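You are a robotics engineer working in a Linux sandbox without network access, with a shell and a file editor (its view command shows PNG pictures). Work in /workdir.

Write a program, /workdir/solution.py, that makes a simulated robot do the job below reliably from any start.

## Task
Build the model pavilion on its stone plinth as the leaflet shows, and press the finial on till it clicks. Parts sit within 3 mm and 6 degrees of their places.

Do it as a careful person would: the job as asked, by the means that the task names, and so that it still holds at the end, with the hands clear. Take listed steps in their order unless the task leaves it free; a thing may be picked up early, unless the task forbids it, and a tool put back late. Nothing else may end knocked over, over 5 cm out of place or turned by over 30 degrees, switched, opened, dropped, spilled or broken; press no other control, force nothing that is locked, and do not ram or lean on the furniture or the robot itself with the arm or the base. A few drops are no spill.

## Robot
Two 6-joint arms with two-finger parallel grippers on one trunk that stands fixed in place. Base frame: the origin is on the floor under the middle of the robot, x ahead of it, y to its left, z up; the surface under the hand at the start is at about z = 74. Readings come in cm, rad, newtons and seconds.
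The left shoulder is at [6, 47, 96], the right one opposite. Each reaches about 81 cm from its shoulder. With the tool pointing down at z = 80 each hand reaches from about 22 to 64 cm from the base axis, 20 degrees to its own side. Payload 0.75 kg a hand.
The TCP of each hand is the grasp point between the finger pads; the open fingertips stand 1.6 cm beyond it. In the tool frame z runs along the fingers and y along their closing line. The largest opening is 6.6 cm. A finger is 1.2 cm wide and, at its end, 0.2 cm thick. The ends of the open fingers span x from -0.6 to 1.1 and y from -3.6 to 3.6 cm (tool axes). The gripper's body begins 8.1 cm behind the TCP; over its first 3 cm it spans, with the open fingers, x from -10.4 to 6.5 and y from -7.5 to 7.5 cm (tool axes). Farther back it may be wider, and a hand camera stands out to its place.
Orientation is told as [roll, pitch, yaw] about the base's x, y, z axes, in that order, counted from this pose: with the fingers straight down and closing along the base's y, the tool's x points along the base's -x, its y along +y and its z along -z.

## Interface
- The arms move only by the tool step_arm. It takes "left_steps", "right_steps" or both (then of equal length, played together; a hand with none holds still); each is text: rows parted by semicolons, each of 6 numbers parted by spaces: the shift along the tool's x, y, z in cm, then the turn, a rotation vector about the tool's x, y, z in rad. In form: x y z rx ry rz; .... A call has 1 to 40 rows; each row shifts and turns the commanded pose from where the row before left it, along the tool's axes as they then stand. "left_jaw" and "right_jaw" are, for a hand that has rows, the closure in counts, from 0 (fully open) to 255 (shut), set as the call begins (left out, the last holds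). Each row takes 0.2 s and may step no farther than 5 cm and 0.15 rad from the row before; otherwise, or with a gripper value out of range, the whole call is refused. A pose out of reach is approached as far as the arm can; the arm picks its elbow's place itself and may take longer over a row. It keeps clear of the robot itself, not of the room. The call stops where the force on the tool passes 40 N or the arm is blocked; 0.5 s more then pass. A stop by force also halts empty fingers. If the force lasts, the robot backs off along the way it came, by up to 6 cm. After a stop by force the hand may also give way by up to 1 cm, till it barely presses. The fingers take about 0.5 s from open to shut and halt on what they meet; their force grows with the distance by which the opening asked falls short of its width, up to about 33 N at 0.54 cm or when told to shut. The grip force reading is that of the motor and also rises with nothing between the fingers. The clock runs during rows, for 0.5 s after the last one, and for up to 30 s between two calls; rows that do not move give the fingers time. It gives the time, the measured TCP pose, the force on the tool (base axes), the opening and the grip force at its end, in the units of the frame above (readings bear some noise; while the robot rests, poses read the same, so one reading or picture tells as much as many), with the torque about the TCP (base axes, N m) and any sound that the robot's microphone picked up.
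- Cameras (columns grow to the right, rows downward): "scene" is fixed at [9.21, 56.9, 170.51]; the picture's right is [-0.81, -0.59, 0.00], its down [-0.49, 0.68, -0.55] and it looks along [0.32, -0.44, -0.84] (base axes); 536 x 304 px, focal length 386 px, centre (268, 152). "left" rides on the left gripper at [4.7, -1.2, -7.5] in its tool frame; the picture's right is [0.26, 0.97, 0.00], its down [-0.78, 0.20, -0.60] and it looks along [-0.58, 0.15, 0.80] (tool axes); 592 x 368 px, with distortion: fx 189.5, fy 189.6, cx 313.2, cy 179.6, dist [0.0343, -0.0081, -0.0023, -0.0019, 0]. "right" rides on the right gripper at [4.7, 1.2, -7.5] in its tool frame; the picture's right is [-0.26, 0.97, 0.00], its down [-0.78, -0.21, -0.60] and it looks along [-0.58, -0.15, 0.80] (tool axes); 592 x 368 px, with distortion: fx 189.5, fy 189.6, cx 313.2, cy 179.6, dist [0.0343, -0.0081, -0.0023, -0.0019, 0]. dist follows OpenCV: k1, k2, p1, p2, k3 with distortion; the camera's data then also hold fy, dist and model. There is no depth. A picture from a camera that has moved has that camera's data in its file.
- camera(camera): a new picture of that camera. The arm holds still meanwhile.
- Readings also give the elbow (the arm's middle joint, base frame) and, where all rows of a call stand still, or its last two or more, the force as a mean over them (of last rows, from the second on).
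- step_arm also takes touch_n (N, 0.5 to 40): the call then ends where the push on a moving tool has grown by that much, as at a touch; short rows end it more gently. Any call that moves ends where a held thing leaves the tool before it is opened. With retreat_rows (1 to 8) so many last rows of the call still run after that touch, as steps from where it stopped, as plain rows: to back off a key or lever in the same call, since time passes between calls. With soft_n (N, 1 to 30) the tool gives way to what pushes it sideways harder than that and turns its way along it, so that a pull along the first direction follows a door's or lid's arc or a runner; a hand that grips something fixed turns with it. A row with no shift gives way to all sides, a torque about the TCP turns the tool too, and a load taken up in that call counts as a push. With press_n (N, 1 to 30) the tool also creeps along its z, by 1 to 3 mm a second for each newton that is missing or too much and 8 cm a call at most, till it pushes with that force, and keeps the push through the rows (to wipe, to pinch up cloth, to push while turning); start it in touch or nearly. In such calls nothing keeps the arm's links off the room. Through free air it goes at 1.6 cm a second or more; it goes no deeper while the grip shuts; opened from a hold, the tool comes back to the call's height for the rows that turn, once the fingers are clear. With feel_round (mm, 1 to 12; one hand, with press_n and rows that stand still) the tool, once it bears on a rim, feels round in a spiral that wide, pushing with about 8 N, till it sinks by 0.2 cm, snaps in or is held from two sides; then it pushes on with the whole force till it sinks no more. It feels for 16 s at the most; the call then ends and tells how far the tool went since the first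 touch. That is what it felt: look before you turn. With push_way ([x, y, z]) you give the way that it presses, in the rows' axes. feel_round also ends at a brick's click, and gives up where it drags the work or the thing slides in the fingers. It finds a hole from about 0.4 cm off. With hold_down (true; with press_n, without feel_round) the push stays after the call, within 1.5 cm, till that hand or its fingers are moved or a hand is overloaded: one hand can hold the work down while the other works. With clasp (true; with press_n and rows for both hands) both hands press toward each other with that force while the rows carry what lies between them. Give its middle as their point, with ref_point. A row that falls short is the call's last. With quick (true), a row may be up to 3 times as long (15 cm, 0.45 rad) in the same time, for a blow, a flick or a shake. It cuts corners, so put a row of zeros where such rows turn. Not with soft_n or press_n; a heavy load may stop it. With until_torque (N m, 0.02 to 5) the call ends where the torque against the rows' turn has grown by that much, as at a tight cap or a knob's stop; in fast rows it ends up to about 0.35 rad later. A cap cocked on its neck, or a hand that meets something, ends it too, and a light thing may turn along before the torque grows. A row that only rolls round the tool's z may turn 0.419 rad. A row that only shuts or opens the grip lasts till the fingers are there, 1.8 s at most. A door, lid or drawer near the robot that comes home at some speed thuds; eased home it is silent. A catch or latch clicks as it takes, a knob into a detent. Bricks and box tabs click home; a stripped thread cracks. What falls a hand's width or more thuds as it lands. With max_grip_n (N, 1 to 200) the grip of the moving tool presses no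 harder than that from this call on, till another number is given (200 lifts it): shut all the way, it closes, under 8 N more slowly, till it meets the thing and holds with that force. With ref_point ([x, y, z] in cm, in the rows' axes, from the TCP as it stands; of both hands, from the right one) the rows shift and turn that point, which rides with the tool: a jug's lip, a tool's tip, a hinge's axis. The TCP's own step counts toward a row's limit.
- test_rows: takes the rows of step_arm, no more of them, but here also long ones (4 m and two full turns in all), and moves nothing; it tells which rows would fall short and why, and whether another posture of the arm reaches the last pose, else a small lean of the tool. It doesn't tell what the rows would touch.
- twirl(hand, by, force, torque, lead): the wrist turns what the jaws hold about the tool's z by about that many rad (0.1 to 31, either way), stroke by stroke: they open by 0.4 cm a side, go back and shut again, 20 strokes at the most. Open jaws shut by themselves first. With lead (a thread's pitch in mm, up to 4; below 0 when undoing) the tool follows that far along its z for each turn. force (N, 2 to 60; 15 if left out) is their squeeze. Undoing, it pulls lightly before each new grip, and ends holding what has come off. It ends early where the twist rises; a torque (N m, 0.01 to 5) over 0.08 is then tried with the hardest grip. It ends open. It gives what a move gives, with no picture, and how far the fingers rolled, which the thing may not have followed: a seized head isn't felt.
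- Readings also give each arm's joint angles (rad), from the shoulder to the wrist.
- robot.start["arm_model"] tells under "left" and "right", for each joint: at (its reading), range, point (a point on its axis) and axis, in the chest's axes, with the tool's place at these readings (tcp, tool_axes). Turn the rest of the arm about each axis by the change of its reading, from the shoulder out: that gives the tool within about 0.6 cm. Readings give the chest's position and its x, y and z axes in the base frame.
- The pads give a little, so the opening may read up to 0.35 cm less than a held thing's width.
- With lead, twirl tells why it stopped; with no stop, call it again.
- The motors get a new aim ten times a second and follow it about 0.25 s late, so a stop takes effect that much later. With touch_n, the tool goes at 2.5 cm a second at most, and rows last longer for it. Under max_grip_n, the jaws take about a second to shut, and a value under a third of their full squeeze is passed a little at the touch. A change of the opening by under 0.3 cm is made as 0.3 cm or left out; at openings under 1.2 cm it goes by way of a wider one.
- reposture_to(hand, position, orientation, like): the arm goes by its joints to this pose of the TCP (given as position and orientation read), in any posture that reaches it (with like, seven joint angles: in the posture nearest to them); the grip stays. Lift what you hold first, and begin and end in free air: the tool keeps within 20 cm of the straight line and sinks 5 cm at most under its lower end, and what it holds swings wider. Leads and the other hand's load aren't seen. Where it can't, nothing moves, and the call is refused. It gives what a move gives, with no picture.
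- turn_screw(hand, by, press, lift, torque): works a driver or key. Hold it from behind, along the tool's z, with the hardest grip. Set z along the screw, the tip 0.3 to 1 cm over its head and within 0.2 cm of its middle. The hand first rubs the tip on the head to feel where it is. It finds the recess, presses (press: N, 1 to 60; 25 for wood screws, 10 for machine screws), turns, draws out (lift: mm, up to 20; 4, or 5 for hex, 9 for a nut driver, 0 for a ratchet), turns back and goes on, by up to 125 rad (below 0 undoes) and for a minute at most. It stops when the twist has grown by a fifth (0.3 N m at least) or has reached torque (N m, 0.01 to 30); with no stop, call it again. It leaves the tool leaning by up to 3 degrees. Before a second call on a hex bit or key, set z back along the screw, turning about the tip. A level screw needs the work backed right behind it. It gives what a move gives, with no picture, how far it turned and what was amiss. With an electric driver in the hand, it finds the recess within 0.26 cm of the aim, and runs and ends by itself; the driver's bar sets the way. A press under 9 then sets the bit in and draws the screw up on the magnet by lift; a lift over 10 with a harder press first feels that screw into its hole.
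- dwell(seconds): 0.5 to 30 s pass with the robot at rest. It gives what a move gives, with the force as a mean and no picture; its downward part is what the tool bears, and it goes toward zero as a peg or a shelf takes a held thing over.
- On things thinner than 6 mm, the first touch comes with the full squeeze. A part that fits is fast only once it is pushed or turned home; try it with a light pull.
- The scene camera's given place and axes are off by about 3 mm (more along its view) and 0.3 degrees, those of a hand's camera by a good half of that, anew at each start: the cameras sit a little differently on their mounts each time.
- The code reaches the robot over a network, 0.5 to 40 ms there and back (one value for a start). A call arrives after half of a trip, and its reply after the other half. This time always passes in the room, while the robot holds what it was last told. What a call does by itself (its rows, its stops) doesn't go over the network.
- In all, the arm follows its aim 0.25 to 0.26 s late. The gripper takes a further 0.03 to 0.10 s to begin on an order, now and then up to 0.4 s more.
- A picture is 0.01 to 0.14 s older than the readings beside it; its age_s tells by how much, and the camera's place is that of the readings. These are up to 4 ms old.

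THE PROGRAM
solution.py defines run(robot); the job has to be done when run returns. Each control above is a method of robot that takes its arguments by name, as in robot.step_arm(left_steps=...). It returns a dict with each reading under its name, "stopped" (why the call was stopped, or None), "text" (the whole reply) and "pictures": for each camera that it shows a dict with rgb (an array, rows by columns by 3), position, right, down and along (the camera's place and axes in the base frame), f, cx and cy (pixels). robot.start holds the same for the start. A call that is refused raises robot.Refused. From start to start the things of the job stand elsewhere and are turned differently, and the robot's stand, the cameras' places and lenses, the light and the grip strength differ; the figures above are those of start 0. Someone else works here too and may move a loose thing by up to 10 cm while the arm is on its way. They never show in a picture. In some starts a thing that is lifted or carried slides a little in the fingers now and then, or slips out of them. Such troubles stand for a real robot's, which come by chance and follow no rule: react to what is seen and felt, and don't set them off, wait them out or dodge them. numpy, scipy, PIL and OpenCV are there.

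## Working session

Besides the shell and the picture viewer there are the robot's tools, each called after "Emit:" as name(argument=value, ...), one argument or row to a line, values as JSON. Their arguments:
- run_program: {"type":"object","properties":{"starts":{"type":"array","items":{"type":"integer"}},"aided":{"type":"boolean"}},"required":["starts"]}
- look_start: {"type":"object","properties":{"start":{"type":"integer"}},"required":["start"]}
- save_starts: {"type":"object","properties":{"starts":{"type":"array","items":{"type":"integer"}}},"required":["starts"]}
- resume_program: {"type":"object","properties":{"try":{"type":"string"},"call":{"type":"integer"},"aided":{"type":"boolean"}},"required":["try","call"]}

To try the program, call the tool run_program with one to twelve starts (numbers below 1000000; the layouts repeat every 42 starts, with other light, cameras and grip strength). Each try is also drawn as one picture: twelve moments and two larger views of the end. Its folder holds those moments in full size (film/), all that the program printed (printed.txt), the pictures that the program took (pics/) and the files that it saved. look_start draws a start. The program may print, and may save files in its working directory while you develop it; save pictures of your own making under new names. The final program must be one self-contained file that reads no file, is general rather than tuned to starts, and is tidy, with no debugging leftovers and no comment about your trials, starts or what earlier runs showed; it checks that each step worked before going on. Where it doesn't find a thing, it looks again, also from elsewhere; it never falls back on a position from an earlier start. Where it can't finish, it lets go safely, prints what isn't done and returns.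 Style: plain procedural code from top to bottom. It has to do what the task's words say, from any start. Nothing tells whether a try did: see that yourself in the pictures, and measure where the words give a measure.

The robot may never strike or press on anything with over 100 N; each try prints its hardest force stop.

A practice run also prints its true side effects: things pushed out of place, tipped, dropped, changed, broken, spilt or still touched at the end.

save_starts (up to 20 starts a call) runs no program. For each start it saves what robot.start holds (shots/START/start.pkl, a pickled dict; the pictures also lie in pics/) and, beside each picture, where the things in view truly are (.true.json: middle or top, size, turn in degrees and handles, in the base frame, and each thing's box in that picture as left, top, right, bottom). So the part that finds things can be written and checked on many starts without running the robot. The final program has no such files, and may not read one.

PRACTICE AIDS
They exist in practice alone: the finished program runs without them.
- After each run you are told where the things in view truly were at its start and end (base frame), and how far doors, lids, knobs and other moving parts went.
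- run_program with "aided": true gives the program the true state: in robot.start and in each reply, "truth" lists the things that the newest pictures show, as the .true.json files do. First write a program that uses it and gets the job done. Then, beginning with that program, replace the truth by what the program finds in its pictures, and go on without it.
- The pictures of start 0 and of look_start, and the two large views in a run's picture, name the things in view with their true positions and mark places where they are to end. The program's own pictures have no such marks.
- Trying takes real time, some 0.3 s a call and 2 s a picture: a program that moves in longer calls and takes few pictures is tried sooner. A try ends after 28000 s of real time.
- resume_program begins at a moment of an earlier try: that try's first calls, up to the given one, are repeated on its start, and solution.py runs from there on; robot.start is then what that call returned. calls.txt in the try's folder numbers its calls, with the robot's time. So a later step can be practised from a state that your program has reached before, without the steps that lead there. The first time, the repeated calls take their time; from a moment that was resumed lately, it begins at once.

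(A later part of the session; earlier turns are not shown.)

```bash
cd /workdir/src; wc -l *; cat 80_steps.py
```

```text
   154 10_head.py
    96 20_solids.py
   156 30_parts.py
   238 40_vision.py
   316 50_motion.py
   363 60_search.py
   168 70_grasps.py
   207 75_handling.py
   426 80_steps.py
    74 85_job.py
   129 90_run.py
  2327 total
# ---------------------------------------------------------------- seating a part

def slots(kind, support, places, depth, reach, *leeways, inset=0.0):
    """The places on the plinth that one of the leaflet's steps fills.

    A part goes depth into its support, and its fit reaches out by reach. A leeway tells by how much it may
    miss along x, along y and in turn as it passes the rim. A part with two leeways goes in one end after
    the other, each aimed inset toward the middle.
    """
    return [{'kind': kind, 'support': support, 'place': place, 'depth': depth, 'reach': reach,
             'leeways': np.array(leeways), 'inset': inset} for place in places]


STEPS = [
    slots('table', 'plinth', shift([1.6 * Z]), 0.8, 0, (0.055, 0.055, 9)),
    slots('railing', 'plinth', spin(Z, QUARTER * np.array([0, 1, 3])) @ shift([0, BAY, 1.6]), 0.8, 4.2,
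          (0.2, 0.04, 0.03), (0.1, 0.15, 0.06), inset=0.25),
    slots('column', 'plinth', shift(at_height(CORNERS, 1.0)), 1.4, 0, (0.045, 0.045, 9)),
    slots('beam', 'column', shift([[0, y, 11.2] for y in (-BAY, BAY)]), 1.3, BAY, (0.1, 0.1, 0.018)),
    slots('beam', 'beam', shift([[x, 0, 12.6] for x in (-BAY, BAY)]) @ spin(Z, QUARTER) @ OVERTURNED, 0.7, BAY,
          (0.045, 0.12, 0.015), (0.045, 0.15, 0.04)),
    slots('large roof', 'beam', shift([11.9 * Z]), 0.7, 4.6, (0.07, 0.07, 0.015)),
    slots('lantern', 'large roof', shift([16.3 * Z]), 0.8, 2.1, (0.045, 0.045, 0.02)),
    slots('small roof', 'lantern', shift([19.4 * Z]), 0.7, 1.7, (0.05, 0.05, 0.025)),
    slots('finial', 'small roof', shift([23.9 * Z]), 0.9, 0, (0.06, 0.06, 9)),
]
DIP = 0.6
SUNK = 0.63
HOME = 0.3


def supports_of(world, slot, place):
    return [thing for thing in on_site(world, 'plinth')
            if thing['kind'] == slot['support'] and length(thing['place'][:2, 3] - place[:2, 3]) < 9]


def goal_of(world, slot, point=np.zeros(3)):
    """The pose that a point of a part has in its slot, going by where the tops of its supports have been seen."""
    base, place = world['plinth']['pose'], slot['place'] @ shift(point)
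    meant, seen = [], []
    for thing in supports_of(world, slot, place):
        points = thing['shape']['points']
        top = points[points[:, 2] > points[:, 2].max() - 0.01]
        meant += list(carry(base @ thing['place'], top))
        seen += list(carry(thing['pose'], top))
    meant_middle, seen_middle = np.mean(meant, 0), np.mean(seen, 0)
    turn = np.angle(np.vdot((meant - meant_middle) @ [1, 1j, 0], (seen - seen_middle) @ [1, 1j, 0]))
    return shift(seen_middle) @ spin(Z, turn) @ shift(-meant_middle) @ base @ place


def lean_under(world, slot):
    """How far a loosely fitting part on top of the columns is likely to end off its place.

    That is as far as its supports have been seen to stand off theirs, and as the arm drifts outward while it sinks.
    """
    if slot['support'] == 'plinth' or slot['kind'] == 'finial':
        return np.zeros(2)
    offset = np.mean([thing['seen'] - thing['place'] for thing in supports_of(world, slot, slot['place'])], 0)
    return np.clip((world['plinth']['pose'] @ offset)[:2, 3] + [0.04, 0], -0.15, 0.15)


def turned_to(world, slot, part):
    """A slot, in that of its symmetries which is nearest to how a part stands."""
    places = slot['place'] @ symmetries(part['kind'])
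    return dict(slot, place=places[((world['plinth']['pose'] @ places)[:, :3, 0] @ part['pose'][:3, 0]).argmax()])


def height_over(world, slot, part):
    """How far the highest side of a part's fit stands over its slot; infinite where it is not over it."""
    goal = goal_of(world, turned_to(world, slot, part))
    miss = difference(part['pose'], goal)
    tilt = abs(goal[:3, 1] @ miss[3:]) if part['kind'] in ('railing', 'beam') else length(miss[3:5])
    note('  height', miss[2] + tilt * slot['reach'], miss * [10, 10, 10, 1000, 1000, 1000]) if length(miss) < 3 else 0
    swung = abs(miss[5]) * BAY * (part['kind'] == 'beam')
    over = length(miss[:2]) + swung < 0.6 and miss[2] > -0.7 and length(miss[3:]) < 0.2
    return miss[2] + tilt * slot['reach'] if over else np.inf


def is_home(world, slot, part):
    """Whether a part sits in its slot. Less is allowed a long part, whose one end may still lie on the rim."""
    if part['kind'] == 'finial':
        return 'clicked' in part
    return height_over(world, slot, part) <= (0.18 if part['kind'] in ('railing', 'beam') else HOME)


def entries(world, arm, slot):
    """The points of a held part that have yet to pass the rim, in turn, each with its goal and leeway."""
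    part, depth, reach = arm['held'], slot['depth'], slot['reach']
    if len(slot['leeways']) == 1:
        sunk = height_over(world, slot, part) < SUNK * depth
        return [] if sunk else [(np.zeros(3), goal_of(world, slot), slot['leeways'][0])]
    upright = np.sign(slot['place'][2, 2])
    ends = {side: np.array([side * reach, 0, 2 * depth * (upright < 0)]) for side in (1, -1)}
    goals = {side: goal_of(world, slot, end - side * slot['inset'] * X) for side, end in ends.items()}
    misses = {side: (part['pose'] @ shift(end) - goals[side])[:3, 3] for side, end in ends.items()}
    sunk = [side for side, miss in misses.items() if -1 < miss[2] < SUNK * depth and length(miss[:2]) < 0.6]
    pad, camera = carry(inverse(arm['grip']), np.array([PAD, CAMERA_MOUNT[arm['hand']][:3, 3]]))[:, 0]
    lowest = min(ends, key=lambda side: misses[side][2])
    first = lowest if misses[lowest][2] < depth - 0.15 else np.sign(-pad if abs(pad) > 1.7 else camera + 1.5)
    skew = np.cross(goals[1][:3, 0], unit((goals[1] - goals[-1])[:3, 3]))[2]
    slant = spin(Z, upright * skew) @ spin(Y, upright * first * DIP / (2 * reach))
    return [(ends[side], goals[side] @ slant, leeway)
            for side, leeway in zip((first, -first), slot['leeways']) if side not in sunk]


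def hovering(world, arm, slot, gap):
    """The tool's pose in which the point of its part that goes in next is a gap over the rim."""
    point, goal, _ = entries(world, arm, slot)[0]
    return shift((slot['depth'] + gap) * Z) @ goal @ shift(-point) @ inverse(arm['grip'])


def approach(world, arm, slot):
    """Brings a held part high over its slot, and down to the rim on the side with most room; tells whether it is there."""
    things = without(surroundings(world, arm), *supports_of(world, slot, slot['place']))
    asides = shift(at_height(np.vstack([circle(radius, 8) for radius in (0, 0.8, 1.6)]), 0))
    joints = joints_for(arm, asides[:, None] @ [hovering(world, arm, slot, gap) for gap in (0.8, 2.5, 4, 5.5)])
    levels = np.isfinite(strain(joints, GRACE)).cumprod(1).sum(1)
    best = (arm_room(arm, joints[:, 0], things, 1.5) + 10 * (levels > 1)).argmax()
    return (travel(world, arm, joints[best, max(levels[best] - 1, 1)]) and grip_unchanged(world, arm)
            and all(glide(world, arm, asides[best] @ hovering(world, arm, slot, gap), 0.3 * gap) for gap in (3, 1)))


def watch(world, worker, tool, group, slot):
    """Brings the other hand's camera to where it best shows a part at its slot, out of the worker's way to a tool pose."""
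    watcher, part = other_arm(world, worker), group[0][0]
    groups = [group] + site_groups(world, 'plinth')
    things = surroundings(world, watcher) + arm_things(worker, joints_for(worker, tool))
    things += hand_things(tool @ BACKED_OFF, WIDE_OPEN) + hand_things(shift(3 * Z) @ tool, worker['width'])
    own = view_from(world, worker, worker['joints'])
    postures = np.vstack([vantages(world, watcher, part['pose'][:3, 3], near, 1.4 * near, things)[:12]
                          for near in (11, 15, 21, 29)])[:32]
    rows = []
    for point in np.outer([1, -1], slot['reach'] * X):
        goal = goal_of(world, slot, point)
        supports = [freedom(thing, groups, goal[:3, 3]) for thing in supports_of(world, slot, slot['place'] @ shift(point))]
        rows += list(weighing(goal, slot['leeways'][0], 0.5, 1).T @ (freedom(part, groups, goal[:3, 3]) - np.mean(supports, 0)))
    rows = np.pad(rows, ((0, 0), (0, 12)))

    def doubt(joints):
        _, information = fit([dict(own), view_from(world, watcher, joints)], groups, world['things'], (0,), 4 * VIEW_SLACK)
        return np.trace(rows @ np.linalg.solve(information + np.eye(len(information)), rows.T))

    return any(travel(world, watcher, joints, WIDE_OPEN, alone=False) for joints in sorted(postures, key=doubt)[:4])


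def sight(world, group, least=0.3):
    """Measures a part and the pavilion with both hands' cameras; tells whether both show, the part by least or more."""
    shares = measure(world, list(world['arms'].values()), [group] + site_groups(world, 'plinth'), 4 * VIEW_SLACK)
    if shares[1:].max() < 0.35 and len(on_site(world, 'plinth')) == 1:
        lose(world, world['plinth'])
    return shares[0] > least and shares[1:].max() >= 0.35


def weighing(goal, leeway, height, tilt):
    """The matrix that weighs the six figures of a miss at goal: the less leeway, the more."""
    weights = [0.05 / leeway[0], 0.05 / leeway[1], height, tilt, tilt, 0.05 / leeway[2]]
    return np.kron(np.eye(2), spin(Z, yaw_of(goal))[:3, :3]) * weights


def lower(world, arm, frame, goal, leeway, rim_height, floor, lean=np.zeros(2)):
    """Lowers a frame riding on the tool in small steps to floor over its goal, and past the rim only while in line.

    Past the rim, the play in the fit is used to make up for lean. It ends early where the part is held up,
    and on top of the columns, which give way, also where it sinks much less than it is told to.
    """
    friction = friction_of(arm)
    miss = difference(goal, tool_pose(arm) @ frame)
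    waited = stalled = behind = 0
    for count in range(30):
        over, off = -miss[2] - rim_height, miss @ weighing(goal, leeway, 0, 0)
        if -miss[2] < floor or stalled >= (3 if over < 0.15 else 5) or (behind > 0.55 and goal[2, 3] > TABLE_Z + 10):
            break
        if over > 0.15 and not stalled:
            friction = friction_of(arm)
        allowed = 0.05 + 0.003 * waited
        descend = over < -0.15 or length(off) < allowed + 0.1 * max(over - 0.15, 0) + 0.04 * (over < 0.05)
        step = miss * [0.8, 0.8, 0, 0.5, 0.5, 0.8]
        if over < -0.15:
            step = 0.5 * step - np.r_[1.1 * lean, np.clip(-miss[2] - floor + 0.05, 0.15, 0.3), 0, 0, 0]
            creep(world, arm, frame, step, np.eye(6)[:, :3])
        elif over > 0.15 and (count == 0 or abs(off[5]) > allowed or (not descend and waited % 5 == 4)):
            descend = False
            poise(world, arm, frame, step, weighing(goal, leeway, 0.1, 1))
        else:
            step[2] = -0.17 if descend else np.clip(0.25 - over, -0.17, 0.2)
            creep(world, arm, frame, step, weighing(goal, leeway, 1 if descend else 0.3 if over > 0.1 else 0.7, 0))
        note('  lower', miss @ weighing(goal, [0.005, 0.005, 5e-5], 10, 1000), descend, stalled)
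        before, miss = miss, difference(goal, tool_pose(arm) @ frame)
        waited += not descend
        sunk = miss[2] - before[2]
        stalled = 0 if sunk > 0.04 else stalled + (1 if descend else 0.5 * (step[2] < -0.1))
        behind = max(behind - step[2] - sunk, 0) * (over < 0.15)
    ease_off(world, arm, friction)


def line_up(world, arm, slot):
    """Brings a held part over its slot: only a little up from a rim that it has just missed, else clear of it."""
    point, goal, _ = entries(world, arm, slot)[0]
    miss = difference(arm['held']['pose'] @ shift(point), goal)
    if miss[2] < slot['depth'] + 0.45:
        if miss[2] > 0 and length(miss[:2]) < 0.5 and length(miss[3:]) < 0.12:
            return glide(world, arm, hovering(world, arm, slot, 0.3), 0.18)
        glide(world, arm, shift((slot['depth'] + 0.8 - miss[2]) * Z) @ tool_pose(arm))
    return glide(world, arm, hovering(world, arm, slot, 0.7), 0.3)


def lay_in(world, arm, slot, point, goal, leeway):
    """Brings down the second end of a held part; a railing is slid against the far end of its slot for that."""
    frame = arm['grip'] @ shift(point)
    if slot['kind'] == 'railing':
        way = -np.sign(point[0]) * goal[:3, 0]
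        slide = max(way @ (goal - tool_pose(arm) @ frame)[:3, 3], 0.15) * way
        shove(world, arm, frame, slide - np.outer([0.05, 0.05, 0.05, 0.3, 0.6, 0.6], Z),
              2.5 * way - np.outer([0, 0, 0, 1, 4, 4], Z))
    else:
        lower(world, arm, frame, goal, leeway, slot['depth'], 0.06)


def insert(world, arm, slot):
    """Works a held part into its slot, end by end and with a look after each move; tells whether it may be let go.

    What stays on the rim is raised and tried again, aimed off by a growing scatter.
    """
    part, misses, lowered, laid = arm['held'], 0, False, 0
    for _ in range(18):
        if 'clicked' in part or not sight(world, in_hand(arm), 0.42 if part['kind'] == 'finial' else 0.3):
            break
        ways = entries(world, arm, slot)
        begun = len(ways) < len(slot['leeways'])
        if not ways or (begun and laid == 2):
            return True
        point, goal, leeway = ways[0]
        miss = difference(goal, part['pose'] @ shift(point))
        note('  insert', len(ways), lowered, point[0], miss @ weighing(goal, [0.005, 0.005, 5e-5], 10, 1000))
        laid = laid + 1 if begun else 0
        if begun:
            lay_in(world, arm, slot, point, goal, leeway)
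        elif lowered and misses == 4:
            break
        elif lowered or length(miss * [1, 1, 0, 8, 8, 5]) > 0.4:
            misses, lowered = misses + lowered, False
            line_up(world, arm, slot)
        else:
            aside = shift(world['random'].normal(0, min(0.012 * misses, 0.05), 3) * [1, 1, 0])
            floor = slot['depth'] - 0.36 if ways[1:] else 0.06
            lower(world, arm, arm['grip'] @ shift(point), aside @ goal, leeway, slot['depth'], floor, lean_under(world, slot))
            lowered = True
    return 'clicked' in part


def check(world, part, slot):
    """Looks where a part that is free of the hands has come to rest; where it does not show, it counts as lost."""
    part['pose'] = nudged(part['pose'], 0.5 * difference(goal_of(world, slot), part['pose']))
    if not (sight(world, ([part], LET_GO)) or 'clicked' in part):
        lose(world, part)


def astride(world, slot):
    """Where an upper beam is set down first: beside the lower ones' notches.

    That is on their inner side if it can be pushed from there, since a load on the outer side tips them up.
    """
    inner = min(1, -1, key=lambda side: length((slot['place'] @ shift(side * Y))[:2, 3]))
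    handy = poke_costs(world, shift(slot['depth'] * Z) @ goal_of(world, slot) @ flank(0, inner)).min() < 1.2
    return dict(slot, place=shift(slot['depth'] * Z) @ slot['place'] @ shift(0.55 * (inner if handy else -inner) * Y))


def seat(world, arm, slot):
    """Puts a held part into its slot; once it is in, lets go and looks how it sits."""
    part, aim = arm['held'], astride(world, slot) if slot['kind'] == slot['support'] else slot
    if not (approach(world, arm, aim) and watch(world, arm, goal_of(world, aim) @ inverse(arm['grip']), in_hand(arm), aim)):
        return
    if not insert(world, arm, aim):
        for rise in slot['depth'] + 0.8, 3.5 * (slot['support'] == 'plinth'):
            glide(world, arm, shift(rise * Z) @ tool_pose(arm))
        return
    if part['kind'] == 'finial':
        bear_on(world, arm, arm['grip'], -Z, 1.2)
    let_go(world, arm, arm['width'] + 1.7)
    part['nudges'] = 0
    check(world, part, aim)


# ---------------------------------------------------------------- pushing with the fingertips

READY = shift(-0.6 * X)
PUSH_HEIGHT = 0.8


def poke_costs(world, touch):
    """For each arm and poke: the cost of making ready to push at this pose, along its x."""
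    things = [ROOM] + without(world['things'], *(arm['held'] for arm in world['arms'].values()))
    return np.array([tool_costs(world['arms'][hand], touch @ READY @ pokes(), 0, things) for hand in HANDS])


def flank(along, side):
    """The pose, in a beam's frame, at which it is pushed from one side."""
    return shift([along, 0.8 * side, PUSH_HEIGHT]) @ spin(Z, -QUARTER * side)


def touch_for(world, slot, part):
    """The pose, in its own frame, at which a beam or railing on its slot's rim has to be pushed; None if that cannot help."""
    if part['kind'] not in ('railing', 'beam') or part['pose'][2, 2] * slot['place'][2, 2] < 0.95:
        return None
    ends = np.outer([1, -1], slot['reach'] * X) + PUSH_HEIGHT * Z
    misses = np.array([(inverse(goal_of(world, slot, end)) @ part['pose'] @ shift(end))[:3, 3] for end in ends])
    heights = np.abs(misses[:, 2]) / slot['depth']
    high, raised = heights.argmax(), heights > 0.5 * heights.max()
    if np.abs(misses).max() > 2 or (heights.min() > 0.7 and slot['kind'] != slot['support']):
        return None
    if part['kind'] == 'railing' or heights[high] > 1.5:
        side = np.sign(ends[high, 0] if part['kind'] == 'railing' else misses[high, 0])
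        return shift([side * part['shape']['points'][:, 0].max(), 0, PUSH_HEIGHT]) @ spin(Z, QUARTER * (1 + side))
    return flank(0.5 * ends[raised, 0].mean(), np.sign(misses[raised, 1].mean()))


def nudge(world, part, slot):
    """Pushes a part that lies on its slot's rim so that it drops in; tells whether there was a way to try."""
    slot = turned_to(world, slot, part)
    touch = touch_for(world, slot, part)
    part['nudges'] = part.get('nudges', 0) + (touch is not None)
    if touch is None or part['nudges'] > 6:
        return False
    costs = poke_costs(world, part['pose'] @ touch)
    which, best = np.unravel_index((costs + world['random'].uniform(0, 0.1, costs.shape)).argmin(), costs.shape)
    arm, ready, group = world['arms'][HANDS[which]], touch @ READY @ pokes()[best], ([part], LET_GO)
    if np.isinf(costs.min()) or not travel(world, arm, joints_for(arm, part['pose'] @ ready @ BACKED_OFF), 0):
        return False
    if not (watch(world, arm, part['pose'] @ ready, group, slot) and sight(world, group)):
        lose(world, part)
    elif not is_home(world, slot, part):
        tool, way = part['pose'] @ ready, (part['pose'] @ touch)[:3, 0]
        if come_up(world, arm, tool):
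            distance = way @ (goal_of(world, slot) @ touch @ pokes()[best] - tool_pose(arm))[:3, 3] + 0.35
            note('  nudge', touch[:3, 3], touch[:3, 0], distance)
            shove(world, arm, FINGERTIP, np.outer(np.linspace(0.3, distance, 8), way), np.zeros(3))
        back_off(world, arm, tool)
        check(world, part, slot)
    return True


def strokes_on(part):
    """Ways to shift a lying part: the fingertips' start, their stroke, how far they are pressed down, and the pose left.

    They push square to its sides or, pressed on the top of a flat part, drag it toward a shoulder.
    """
    points, middle = carry(part['pose'], part['shape']['points']), middle_of(part)
    box = at_height(cv2.boxPoints(cv2.minAreaRect(np.float32(points[:, :2]))), max(points[:, 2].min(), TABLE_Z) + 0.35)

    def pose_after(place, way, distance):
        lever = np.cross(place - middle, way)[2]
        turn = distance * lever / (lever ** 2 + part['shape']['radius'] ** 2 / 3)
        return shift(middle + (distance - turn * lever) * way) @ spin(Z, turn) @ shift(-middle) @ part['pose']

    for k, distance in itertools.product(range(4), (2, 3.5, 5)):
        side, inward, height = box[k - 1] - box[k], unit(box[k - 2] - box[k - 1]), np.ptp(points[:, 2])
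        for share, lead in itertools.product((0.1, 0.3, 0.5, 0.7, 0.9) if length(side) > 6 else (0.5,), (1.2, 2.2)):
            place = box[k] + share * side
            yield place - lead * inward, (distance + 0.8) * inward, 0, pose_after(place, inward, distance)
        for shoulder in SHOULDER.values() if height < 1.9 else ():
            place = box[k] + side / 2 + 1.2 * inward + height * Z
            way = unit((shoulder - place) * [1, 1, 0])
            yield place - 0.3 * way, distance * way, 1.6, pose_after(place, way, 0.8 * distance)


def awkwardness(world, part, pose):
    """How hard a part would be to take in this pose; where it could not be taken, the nearer and freer the better."""
    grasps = symmetries(part['kind'])[:, None] @ grasps_of(part['kind'])
    others, probes = without(world['things'], part), carry(pose, part['shape']['probes'])
    costs = [hold_costs(arm, part['kind'], pose, grasps, [ROOM] + others, GRACE) for arm in world['arms'].values()]
    ease = np.exp(-np.array(costs)).sum() + 1e-3
    return cdist(probes, list(SHOULDER.values())).min() / 3 - np.log(ease) - 5 * gaps(probes, others, 0.6).min()


def rake(world, part):
    """Shifts a part that no hand can grip toward where that is easier; tells whether there was a way to try."""
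    others, leans = [ROOM] + without(world['things'], part), spin(Y, QUARTER) @ pokes()[::3]
    present, least, best = awkwardness(world, part, part['pose']), np.inf, None
    ways = [(awkwardness(world, part, pose) + world['random'].uniform(0, 0.5), *way) for *way, pose in strokes_on(part)]
    for cost, start, stroke, depth in sorted(ways, key=lambda way: way[0]):
        for arm in world['arms'].values() if cost < min(least, present + 0.25) else ():
            tools = shift(start) @ leans
            costs = cost + np.maximum(tool_costs(arm, tools, 0, others + [part]), tool_costs(arm, shift(stroke) @ tools, 0, others))
            if costs.min() < least:
                least, best = costs.min(), (arm, inverse(part['pose']) @ tools[costs.argmin()], stroke, depth)
    if best is None:
        return False
    arm, ready, stroke, depth = best
    note('  rake', least, present, (ready @ FINGERTIP)[:3, 3], stroke, depth, (part['pose'] @ ready)[:3, 2])
    if reach_for(world, arm, part, ready):
        if come_up(world, arm, part['pose'] @ ready, 0):
            for share in 0, 1:
                glide(world, arm, shift(share * stroke - depth * Z) @ part['pose'] @ ready, 0.5 + 2 * depth)
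        back_off(world, arm, tool_pose(arm))
        lose(world, part)
    return True


def pull_plinth(world, arm, way, distance):
    """Pinches the plinth by the wall beside a railing's slot and pulls; gives the shift that this has made."""
    plinth, opening = world['plinth'], 3.2
    walls = np.array([slot['place'] @ shift([x, 1.75, 0.8]) for slot in STEPS[1] for x in (-2.6, 0, 2.6)])
    frames = np.array([shift(PAD) @ spin(Y, tilt) @ spin(Z, turn)
                       for tilt in np.radians(np.arange(130, 231, 5)) for turn in (0, np.pi)])
    costs = tool_costs(arm, plinth['pose'] @ walls[:, None] @ inverse(frames), opening, [ROOM] + without(world['things'], plinth))
    costs += 0.15 * np.abs(np.cross(walls[:, :3, 3] @ plinth['pose'][:3, :3].T, way)[:, 2:])
    where, how = np.unravel_index(costs.argmin(), costs.shape)
    grasp, groups = walls[where] @ inverse(frames[how]), [([plinth], ON_TABLE)]
    note('  wall', costs.min(), where, 130 + 5 * (how // 2) - 180)
    if not (np.isfinite(costs.min()) and travel(world, arm, joints_for(arm, plinth['pose'] @ grasp @ BACKED_OFF), WIDE_OPEN)
            and still_there(world, arm, groups)):
        return np.zeros(3)
    before = plinth['pose']
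    if come_up(world, arm, shift(1.3 * Z) @ before @ grasp, opening):
        lower(world, arm, frames[how], before @ walls[where], (0.5, 0.08, 0.1), 0.8, 0.2)
        play(world, arm, [], 5, 0)
        if abs(arm['width'] + PAD_GIVE - 2.35) < 0.3:
            held = inverse(tool_pose(arm)) @ before
            bear_on(world, arm, frames[how], way, distance)
            plinth['pose'] = shift((tool_pose(arm) @ held - before)[:3, 3] * [1, 1, 0]) @ before
        play(world, arm, [], 3, arm['width'] + 0.35)
    back_off(world, arm, tool_pose(arm))
    still_there(world, arm, groups)
    return (plinth['pose'] - before)[:3, 3]
```

```bash
cd /workdir/src; cat 10_head.py 85_job.py 90_run.py; grep -n "def make_thing" -A8 *.py
```

```text
"""Builds the model pavilion on its plinth with two arms and their hand cameras.

Each arm is first calibrated against the plinth. Every part is then found by its colour and shape,
measured by fitting its edges in the pictures, gripped so that its place can be reached (by way of
the other hand if need be), measured again over its place, lowered in and checked.
Lengths are in cm, angles in rad, and poses are 4 x 4 matrices in the base frame.
"""
import contextlib
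import functools
import itertools
import re

import cv2
import numpy as np
from scipy.ndimage import uniform_filter
from scipy.optimize import least_squares
from scipy.spatial import ConvexHull
from scipy.spatial.distance import cdist
from scipy.spatial.transform import Rotation

HANDS = ('left', 'right')
OTHER = {'left': 'right', 'right': 'left'}
SIDE = {'left': 1, 'right': -1}
TABLE_Z = 74.0
WIDE_OPEN = 6.6
X, Y, Z = np.eye(3)
QUARTER = np.pi / 2


# ---------------------------------------------------------------- poses

def shift(position):
    """The pose, or stack of poses, that shifts by position."""
    position = np.asarray(position, float)
    pose = np.tile(np.eye(4), position.shape[:-1] + (1, 1))
    pose[..., :3, 3] = position
    return pose


def spin(axis, angle):
    """The pose, or stack of poses, that turns about axis by angle."""
    cross = np.zeros((4, 4))
    cross[[2, 0, 1], [1, 2, 0]] = axis
    cross = cross - cross.T
    angle = np.asarray(angle, float)[..., None, None]
    return np.eye(4) + np.sin(angle) * cross + (1 - np.cos(angle)) * (cross @ cross)


def random_turns(count, random):
    poses = shift(np.zeros((count, 3)))
    poses[:, :3, :3] = Rotation.random(count, random).as_matrix()
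    return poses


def inverse(pose):
    return np.linalg.inv(pose)


def carry(pose, points):
    """Points given in the frame of pose, told in the outer frame."""
    return points @ np.swapaxes(pose[..., :3, :3], -1, -2) + pose[..., None, :3, 3]


def nudged(pose, step):
    """The pose shifted by step[:3] and turned about its own origin by step[3:]."""
    moved = pose.copy()
    moved[:3, :3] = Rotation.from_rotvec(step[3:]).as_matrix() @ pose[:3, :3]
    moved[:3, 3] += step[:3]
    return moved


def difference(goal, pose):
    """The step that nudges pose into goal."""
    turn = Rotation.from_matrix(goal[:3, :3] @ pose[:3, :3].T).as_rotvec()
    return np.r_[goal[:3, 3] - pose[:3, 3], turn]


def yaw_of(pose):
    return np.arctan2(pose[1, 0], pose[0, 0])


def length(vectors):
    return np.linalg.norm(vectors, axis=-1)


def dot(first, second):
    return (first * second).sum(-1)


def unit(vectors):
    return vectors / np.maximum(length(vectors), 1e-9)[..., None]


def ramp(values, low, high):
    return np.clip((values - low) / (high - low), 0, 1)


# ---------------------------------------------------------------- arm kinematics

SHOULDER = {'left': np.array([6.0, 47.0, 96.0]), 'right': np.array([6.0, -47.0, 96.0])}
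UPPER_ARM, FOREARM, HAND_LENGTH, ELBOW_OFFSET = 30.585, 30.0, 19.975, 0.19595
JOINT_SIGN = {'left': np.array([-1, 1, 1, -1, 1, -1]), 'right': np.ones(6)}
CAMERA_MOUNT = {'left': nudged(np.eye(4), [4.68, -1.26, -7.6, -0.5451, -0.4180, 1.2624]),
                'right': nudged(np.eye(4), [4.71, 1.26, -7.5, -0.4475, -0.5824, 1.7567])}


def forward(joints):
    """The tool's pose relative to the shoulder."""
    waist, shoulder, elbow, roll, pitch, twist = np.moveaxis(joints, -1, 0)
    return (spin(Z, waist) @ spin(Y, shoulder + ELBOW_OFFSET) @ shift(UPPER_ARM * Z)
            @ spin(Y, elbow - ELBOW_OFFSET) @ shift(FOREARM * Z)
            @ spin(Z, roll) @ spin(Y, pitch) @ spin(Z, twist) @ shift(HAND_LENGTH * Z))


def backward(tool):
    """Joint angles for a tool pose relative to the shoulder; the arm is straight where it is too short."""
    wrist = tool[..., :3, 3] - HAND_LENGTH * tool[..., :3, 2]
    cosine = (length(wrist) ** 2 - UPPER_ARM ** 2 - FOREARM ** 2) / (2 * UPPER_ARM * FOREARM)
    bend = np.arccos(np.clip(cosine, -1, 1))
    waist = np.arctan2(wrist[..., 1], wrist[..., 0])
    lean = (np.arctan2(length(wrist[..., :2]), wrist[..., 2])
            - np.arctan2(FOREARM * np.sin(bend), UPPER_ARM + FOREARM * np.cos(bend)))
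    rest = spin(Y, -lean - bend) @ spin(Z, -waist) @ tool
    return np.stack([waist, lean - ELBOW_OFFSET, bend + ELBOW_OFFSET,
                     np.arctan2(rest[..., 1, 2], rest[..., 0, 2]), np.arccos(np.clip(rest[..., 2, 2], -1, 1)),
                     np.arctan2(rest[..., 2, 1], -rest[..., 2, 0])], -1)


def shoulder_pose(hand, errors):
    return nudged(shift(SHOULDER[hand]), errors[12:])


def true_tool(hand, errors, joints):
    """The tool's true pose at these joint readings; errors holds those of joints, camera mount and base."""
    return shoulder_pose(hand, errors) @ forward(joints + errors[:6])


def camera_mount(hand, errors):
    return nudged(CAMERA_MOUNT[hand], errors[6:12])


def camera_pose(hand, errors, joints):
    return true_tool(hand, errors, joints) @ camera_mount(hand, errors)


def tool_pose(arm, joints=None):
    return arm['drift'] @ true_tool(arm['hand'], arm['errors'], arm['joints'] if joints is None else joints)


def joints_for(arm, tool):
    """The joint readings at which the tool truly has this pose."""
    return backward(inverse(arm['drift'] @ shoulder_pose(arm['hand'], arm['errors'])) @ tool) - arm['errors'][:6]


# ---------------------------------------------------------------- the job

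ROUNDS = 9


def move_on(world, arm, slot, plan):
    """Takes a held part one stage nearer its slot: into it, to the other hand, or to a stop on the table.

    Each of these costs the more the more often it has been tried with this grip.
    """
    part, grasp = arm['held'], inverse(arm['grip'])
    kind, things = part['kind'], [ROOM] + without(world['things'], part)
    stops = (plan['stops'][:, None] @ symmetries(kind)).reshape(-1, 4, 4)
    options = (place_costs(arm, kind, goal_of(world, slot), grasp[None], things, GRACE)[:, 0],
               meeting_costs(kind, grasp) + plan['onward'][OTHER[arm['hand']]],
               hold_costs(arm, kind, stops, grasp, things, GRACE) + np.repeat(plan['stop costs'], PINCHES[kind][1]))
    placing, passing, stopping = (costs + tried * world['random'].uniform(0.5, 0.9, costs.shape)
                                  for costs, tried in zip(options, arm['tried']))
    least = [costs.min(initial=np.inf) for costs in (placing, passing, stopping)]
    choice = np.argmin(least)
    arm['tried'][choice] += 1
    note('  move_on', np.array(least))
    if np.isinf(least[choice]) or arm['tried'].sum() > 5 or without(in_the_way(world, slot), part):
        set_aside(world, arm)
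    elif choice == 0:
        seat(world, arm, dict(slot, place=slot['place'] @ symmetries(kind)[placing.argmin()]))
    elif choice == 1:
        hand_over(world, arm, passing)
    else:
        put_down(world, arm, stops[stopping.argmin()])


def loose_parts(world, kind):
    """The parts of a kind that are still to be placed; any that lie on the pavilion have to go first."""
    parts = [thing for thing in world['things'] if thing['kind'] == kind and thing.get('site') != 'plinth']
    return [part for part in parts if np.abs((inverse(world['plinth']['pose']) @ part['pose'])[:2, 3]).max() < 8.2] or parts


def in_the_way(world, slot):
    """The loose parts of its kind that lie in or across a slot, the topmost first."""
    probes = carry(goal_of(world, slot), SHAPES[slot['kind']]['probes'])
    return sorted((part for part in loose_parts(world, slot['kind']) if gaps(probes, [part]).min() < 0.6),
                  key=lambda part: -part['pose'][2, 3])


def fill(world, slot, attempt):
    """Gets a part into a slot, going on from whatever has become of it; tells whether one sits there."""
    kind, place, plan = slot['kind'], slot['place'], None
    for count in range(2 * ROUNDS):
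        for thing in world['lost']:
            if thing['kind'] in (kind, 'plinth') and not (seek(world, thing) or seek(world, thing)):
                return False
        holders, parts = [arm for arm in world['arms'].values() if arm['held']], loose_parts(world, kind)
        for part in parts:
            if not holders and is_home(world, slot, part):
                part.update(site='plinth', place=place, seen=place, pose=world['plinth']['pose'] @ place)
                return True
        with contextlib.suppress(Slipped):
            if holders and plan:
                move_on(world, holders[0], slot, plan)
            elif holders:
                set_aside(world, holders[0])
            elif count >= ROUNDS:
                break
            elif not any(nudge(world, part, slot) for part in parts):
                plan = plan_for(world, in_the_way(world, slot)[:1] or parts, goal_of(world, slot), 0.2 * count + attempt)
                if np.isfinite(plan['cost']):
                    pick_up(world, plan)
                elif not rake(world, plan['part']):
                    lose(world, plan['part'])
                    break
    return False


def open_slots(world, steps):
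    """The slots of these steps that are still to be filled, in the leaflet's order and the far ones of each first."""
    base = world['plinth']['pose']
    shoulder = min(SHOULDER.values(), key=lambda point: length(point - base[:3, 3]))
    return [slot for step in steps
            for slot in sorted(step, key=lambda slot: -length((base @ slot['place'])[:3, 3] - shoulder))
            if not any(np.allclose(thing['place'], slot['place']) for thing in on_site(world, 'plinth'))]


def effort(world, pose):
    """What the whole job would cost, were the plinth in this pose."""
    plinth, total = dict(world['plinth'], pose=pose), 0
    world = dict(world, plinth=plinth, things=[plinth] + without(world['things'], world['plinth']))
    for slot in open_slots(world, STEPS):
        goal, parts = pose @ slot['place'], loose_parts(world, slot['kind'])
        if parts:
            plan = plan_for(world, parts, goal, 0)
            total += min(plan['cost'], 20)
            world['things'] = without(world['things'], plan['part'])
        world['things'].append(dict(make_thing(slot['kind'], goal), site='plinth', place=slot['place']))
    return total


def draw_nearer(world):
    """Draws the plinth a little toward the robot, if that brings its slots within much easier reach."""
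    plinth, wanted = world['plinth'], -3.5 * X
    if effort(world, plinth['pose']) < effort(world, shift(wanted) @ plinth['pose']) + 6:
        return
    for hand in HANDS * 2:
        way = unit((SHOULDER[hand] - plinth['pose'][:3, 3]) * [1, 1, 0])
        if wanted @ way > 0.8 and (among(plinth, world['things']) or seek(world, plinth)):
            wanted = wanted - pull_plinth(world, world['arms'][hand], way, wanted @ way)


def look_over(world, kinds):
    """Measures the pavilion from all sides, and parts of these kinds more freely; gives those not seen in their places.

    Once covered, beams and lantern show poorly, and are told by the roofs that rest on them.
    """
    base, parts = world['plinth'], on_site(world, 'plinth')[1:]
    if not parts:
        return []
    views, amiss = close_views(world, (middle_of(base) + middle_of(parts[-1])) / 2, 20, 28), []
    fit(views, site_groups(world, 'plinth'), world['things'], NEAR_SPANS[2:], 4 * VIEW_SLACK)

    def share_of(part):
        good, count = tally(views, [part], world['things'])
        return (good + 10) / (count + 10)

    for part in parts:
        fresh, share, pose = part['kind'] in kinds, share_of(part), part['pose']
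        if fresh:
            fit(views, [([part], LET_GO)], world['things'], NEAR_SPANS[1:], np.zeros(6))
            if share_of(part) < share + 0.05:
                part['pose'] = pose
        part['seen'] = inverse(base['pose']) @ part['pose']
        offset = part['seen'] - part['place']
        lift = np.abs(carry(offset, part['shape']['points'])[:, 2]).max() * fresh
        note('  inspect', part['kind'], share, 10 * offset[:3, 3], 10 * lift)
        if (fresh or part['kind'] not in ('beam', 'lantern')) and (share < 0.3 or max(length(offset[:3, 3]), lift) > HOME):
            amiss.append(part)
    return amiss


def reopen(world, part):
    """Frees a seated part's slot again, and the slots over it, if a closer search shows where the part is."""
    lose(world, part)
    if seek(world, part):
        for thing in on_site(world, 'plinth'):
            if thing is part or thing['place'][2, 3] > part['place'][2, 3] + 1:
                del thing['site']
    else:
        world['lost'], world['things'] = without(world['lost'], part), world['things'] + [part]


def make_world(robot):
    arms = {hand: {'hand': hand, 'errors': np.zeros(18), 'drift': np.eye(4), 'sag': np.zeros(6), 'held': None,
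                   'lag': USUAL_LAG, 'doubt': (0.3 * USUAL_LAG[:, None, None]) ** 2 * np.eye(2),
                   'grip': None, 'lens': lens(robot.start['pictures'][hand])} for hand in HANDS}
    world = {'robot': robot, 'arms': arms, 'things': [], 'lost': [], 'random': np.random.default_rng(0)}
    take_readings(world, robot.start)
    for arm in arms.values():
        arm['command'] = forward(arm['joints'])
    return world


def build(world):
    """Builds as far as it can; gives what is not seen in place.

    A storey is looked over when it is done, and when one of its parts will not go in.
    """
    for thing in world['lost']:
        seek(world, thing)
    draw_nearer(world)
    for steps in STEPS[:3], STEPS[3:5], *([step] for step in STEPS[5:]):
        kinds, repairs = [step[0]['kind'] for step in steps], 0
        for attempt in range(6):
            all(fill(world, slot, attempt) for slot in open_slots(world, steps))
            amiss = look_over(world, kinds)
            faulty = [part for part in amiss if part['kind'] in kinds and repairs < 2]
            repairs += bool(faulty)
            for part in faulty:
                reopen(world, part)
            if not open_slots(world, steps):
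                break
        else:
            return amiss + open_slots(world, STEPS)
    return amiss


def withdraw(world):
    """Empties the hands and takes them clear of the work."""
    for arm in world['arms'].values():
        if arm['held']:
            with contextlib.suppress(Slipped):
                set_aside(world, arm)
    for arm in world['arms'].values():
        with contextlib.suppress(Slipped):
            park(world, arm)


def run(robot):
    world = make_world(robot)
    if any(survey(world, offset) for offset in (0, 0.15, -0.12)):
        left = [each['kind'] for each in build(world)]
        print('Not done. Not seen in place: ' + ', '.join(left) if left else 'The pavilion is built.')
    else:
        print('Not done: the plinth was not found, so nothing has been built.')
    withdraw(world)
30_parts.py:61:def make_thing(kind, pose):
30_parts.py-62-    return {'kind': kind, 'shape': SHAPES[kind], 'pose': pose}
30_parts.py-63-
30_parts.py-64-
30_parts.py-65-def middle_of(thing):
30_parts.py-66-    return thing['pose'][:3, :3] @ thing['shape']['middle'] + thing['pose'][:3, 3]
30_parts.py-67-
30_parts.py-68-
30_parts.py-69-def among(thing, things):
```

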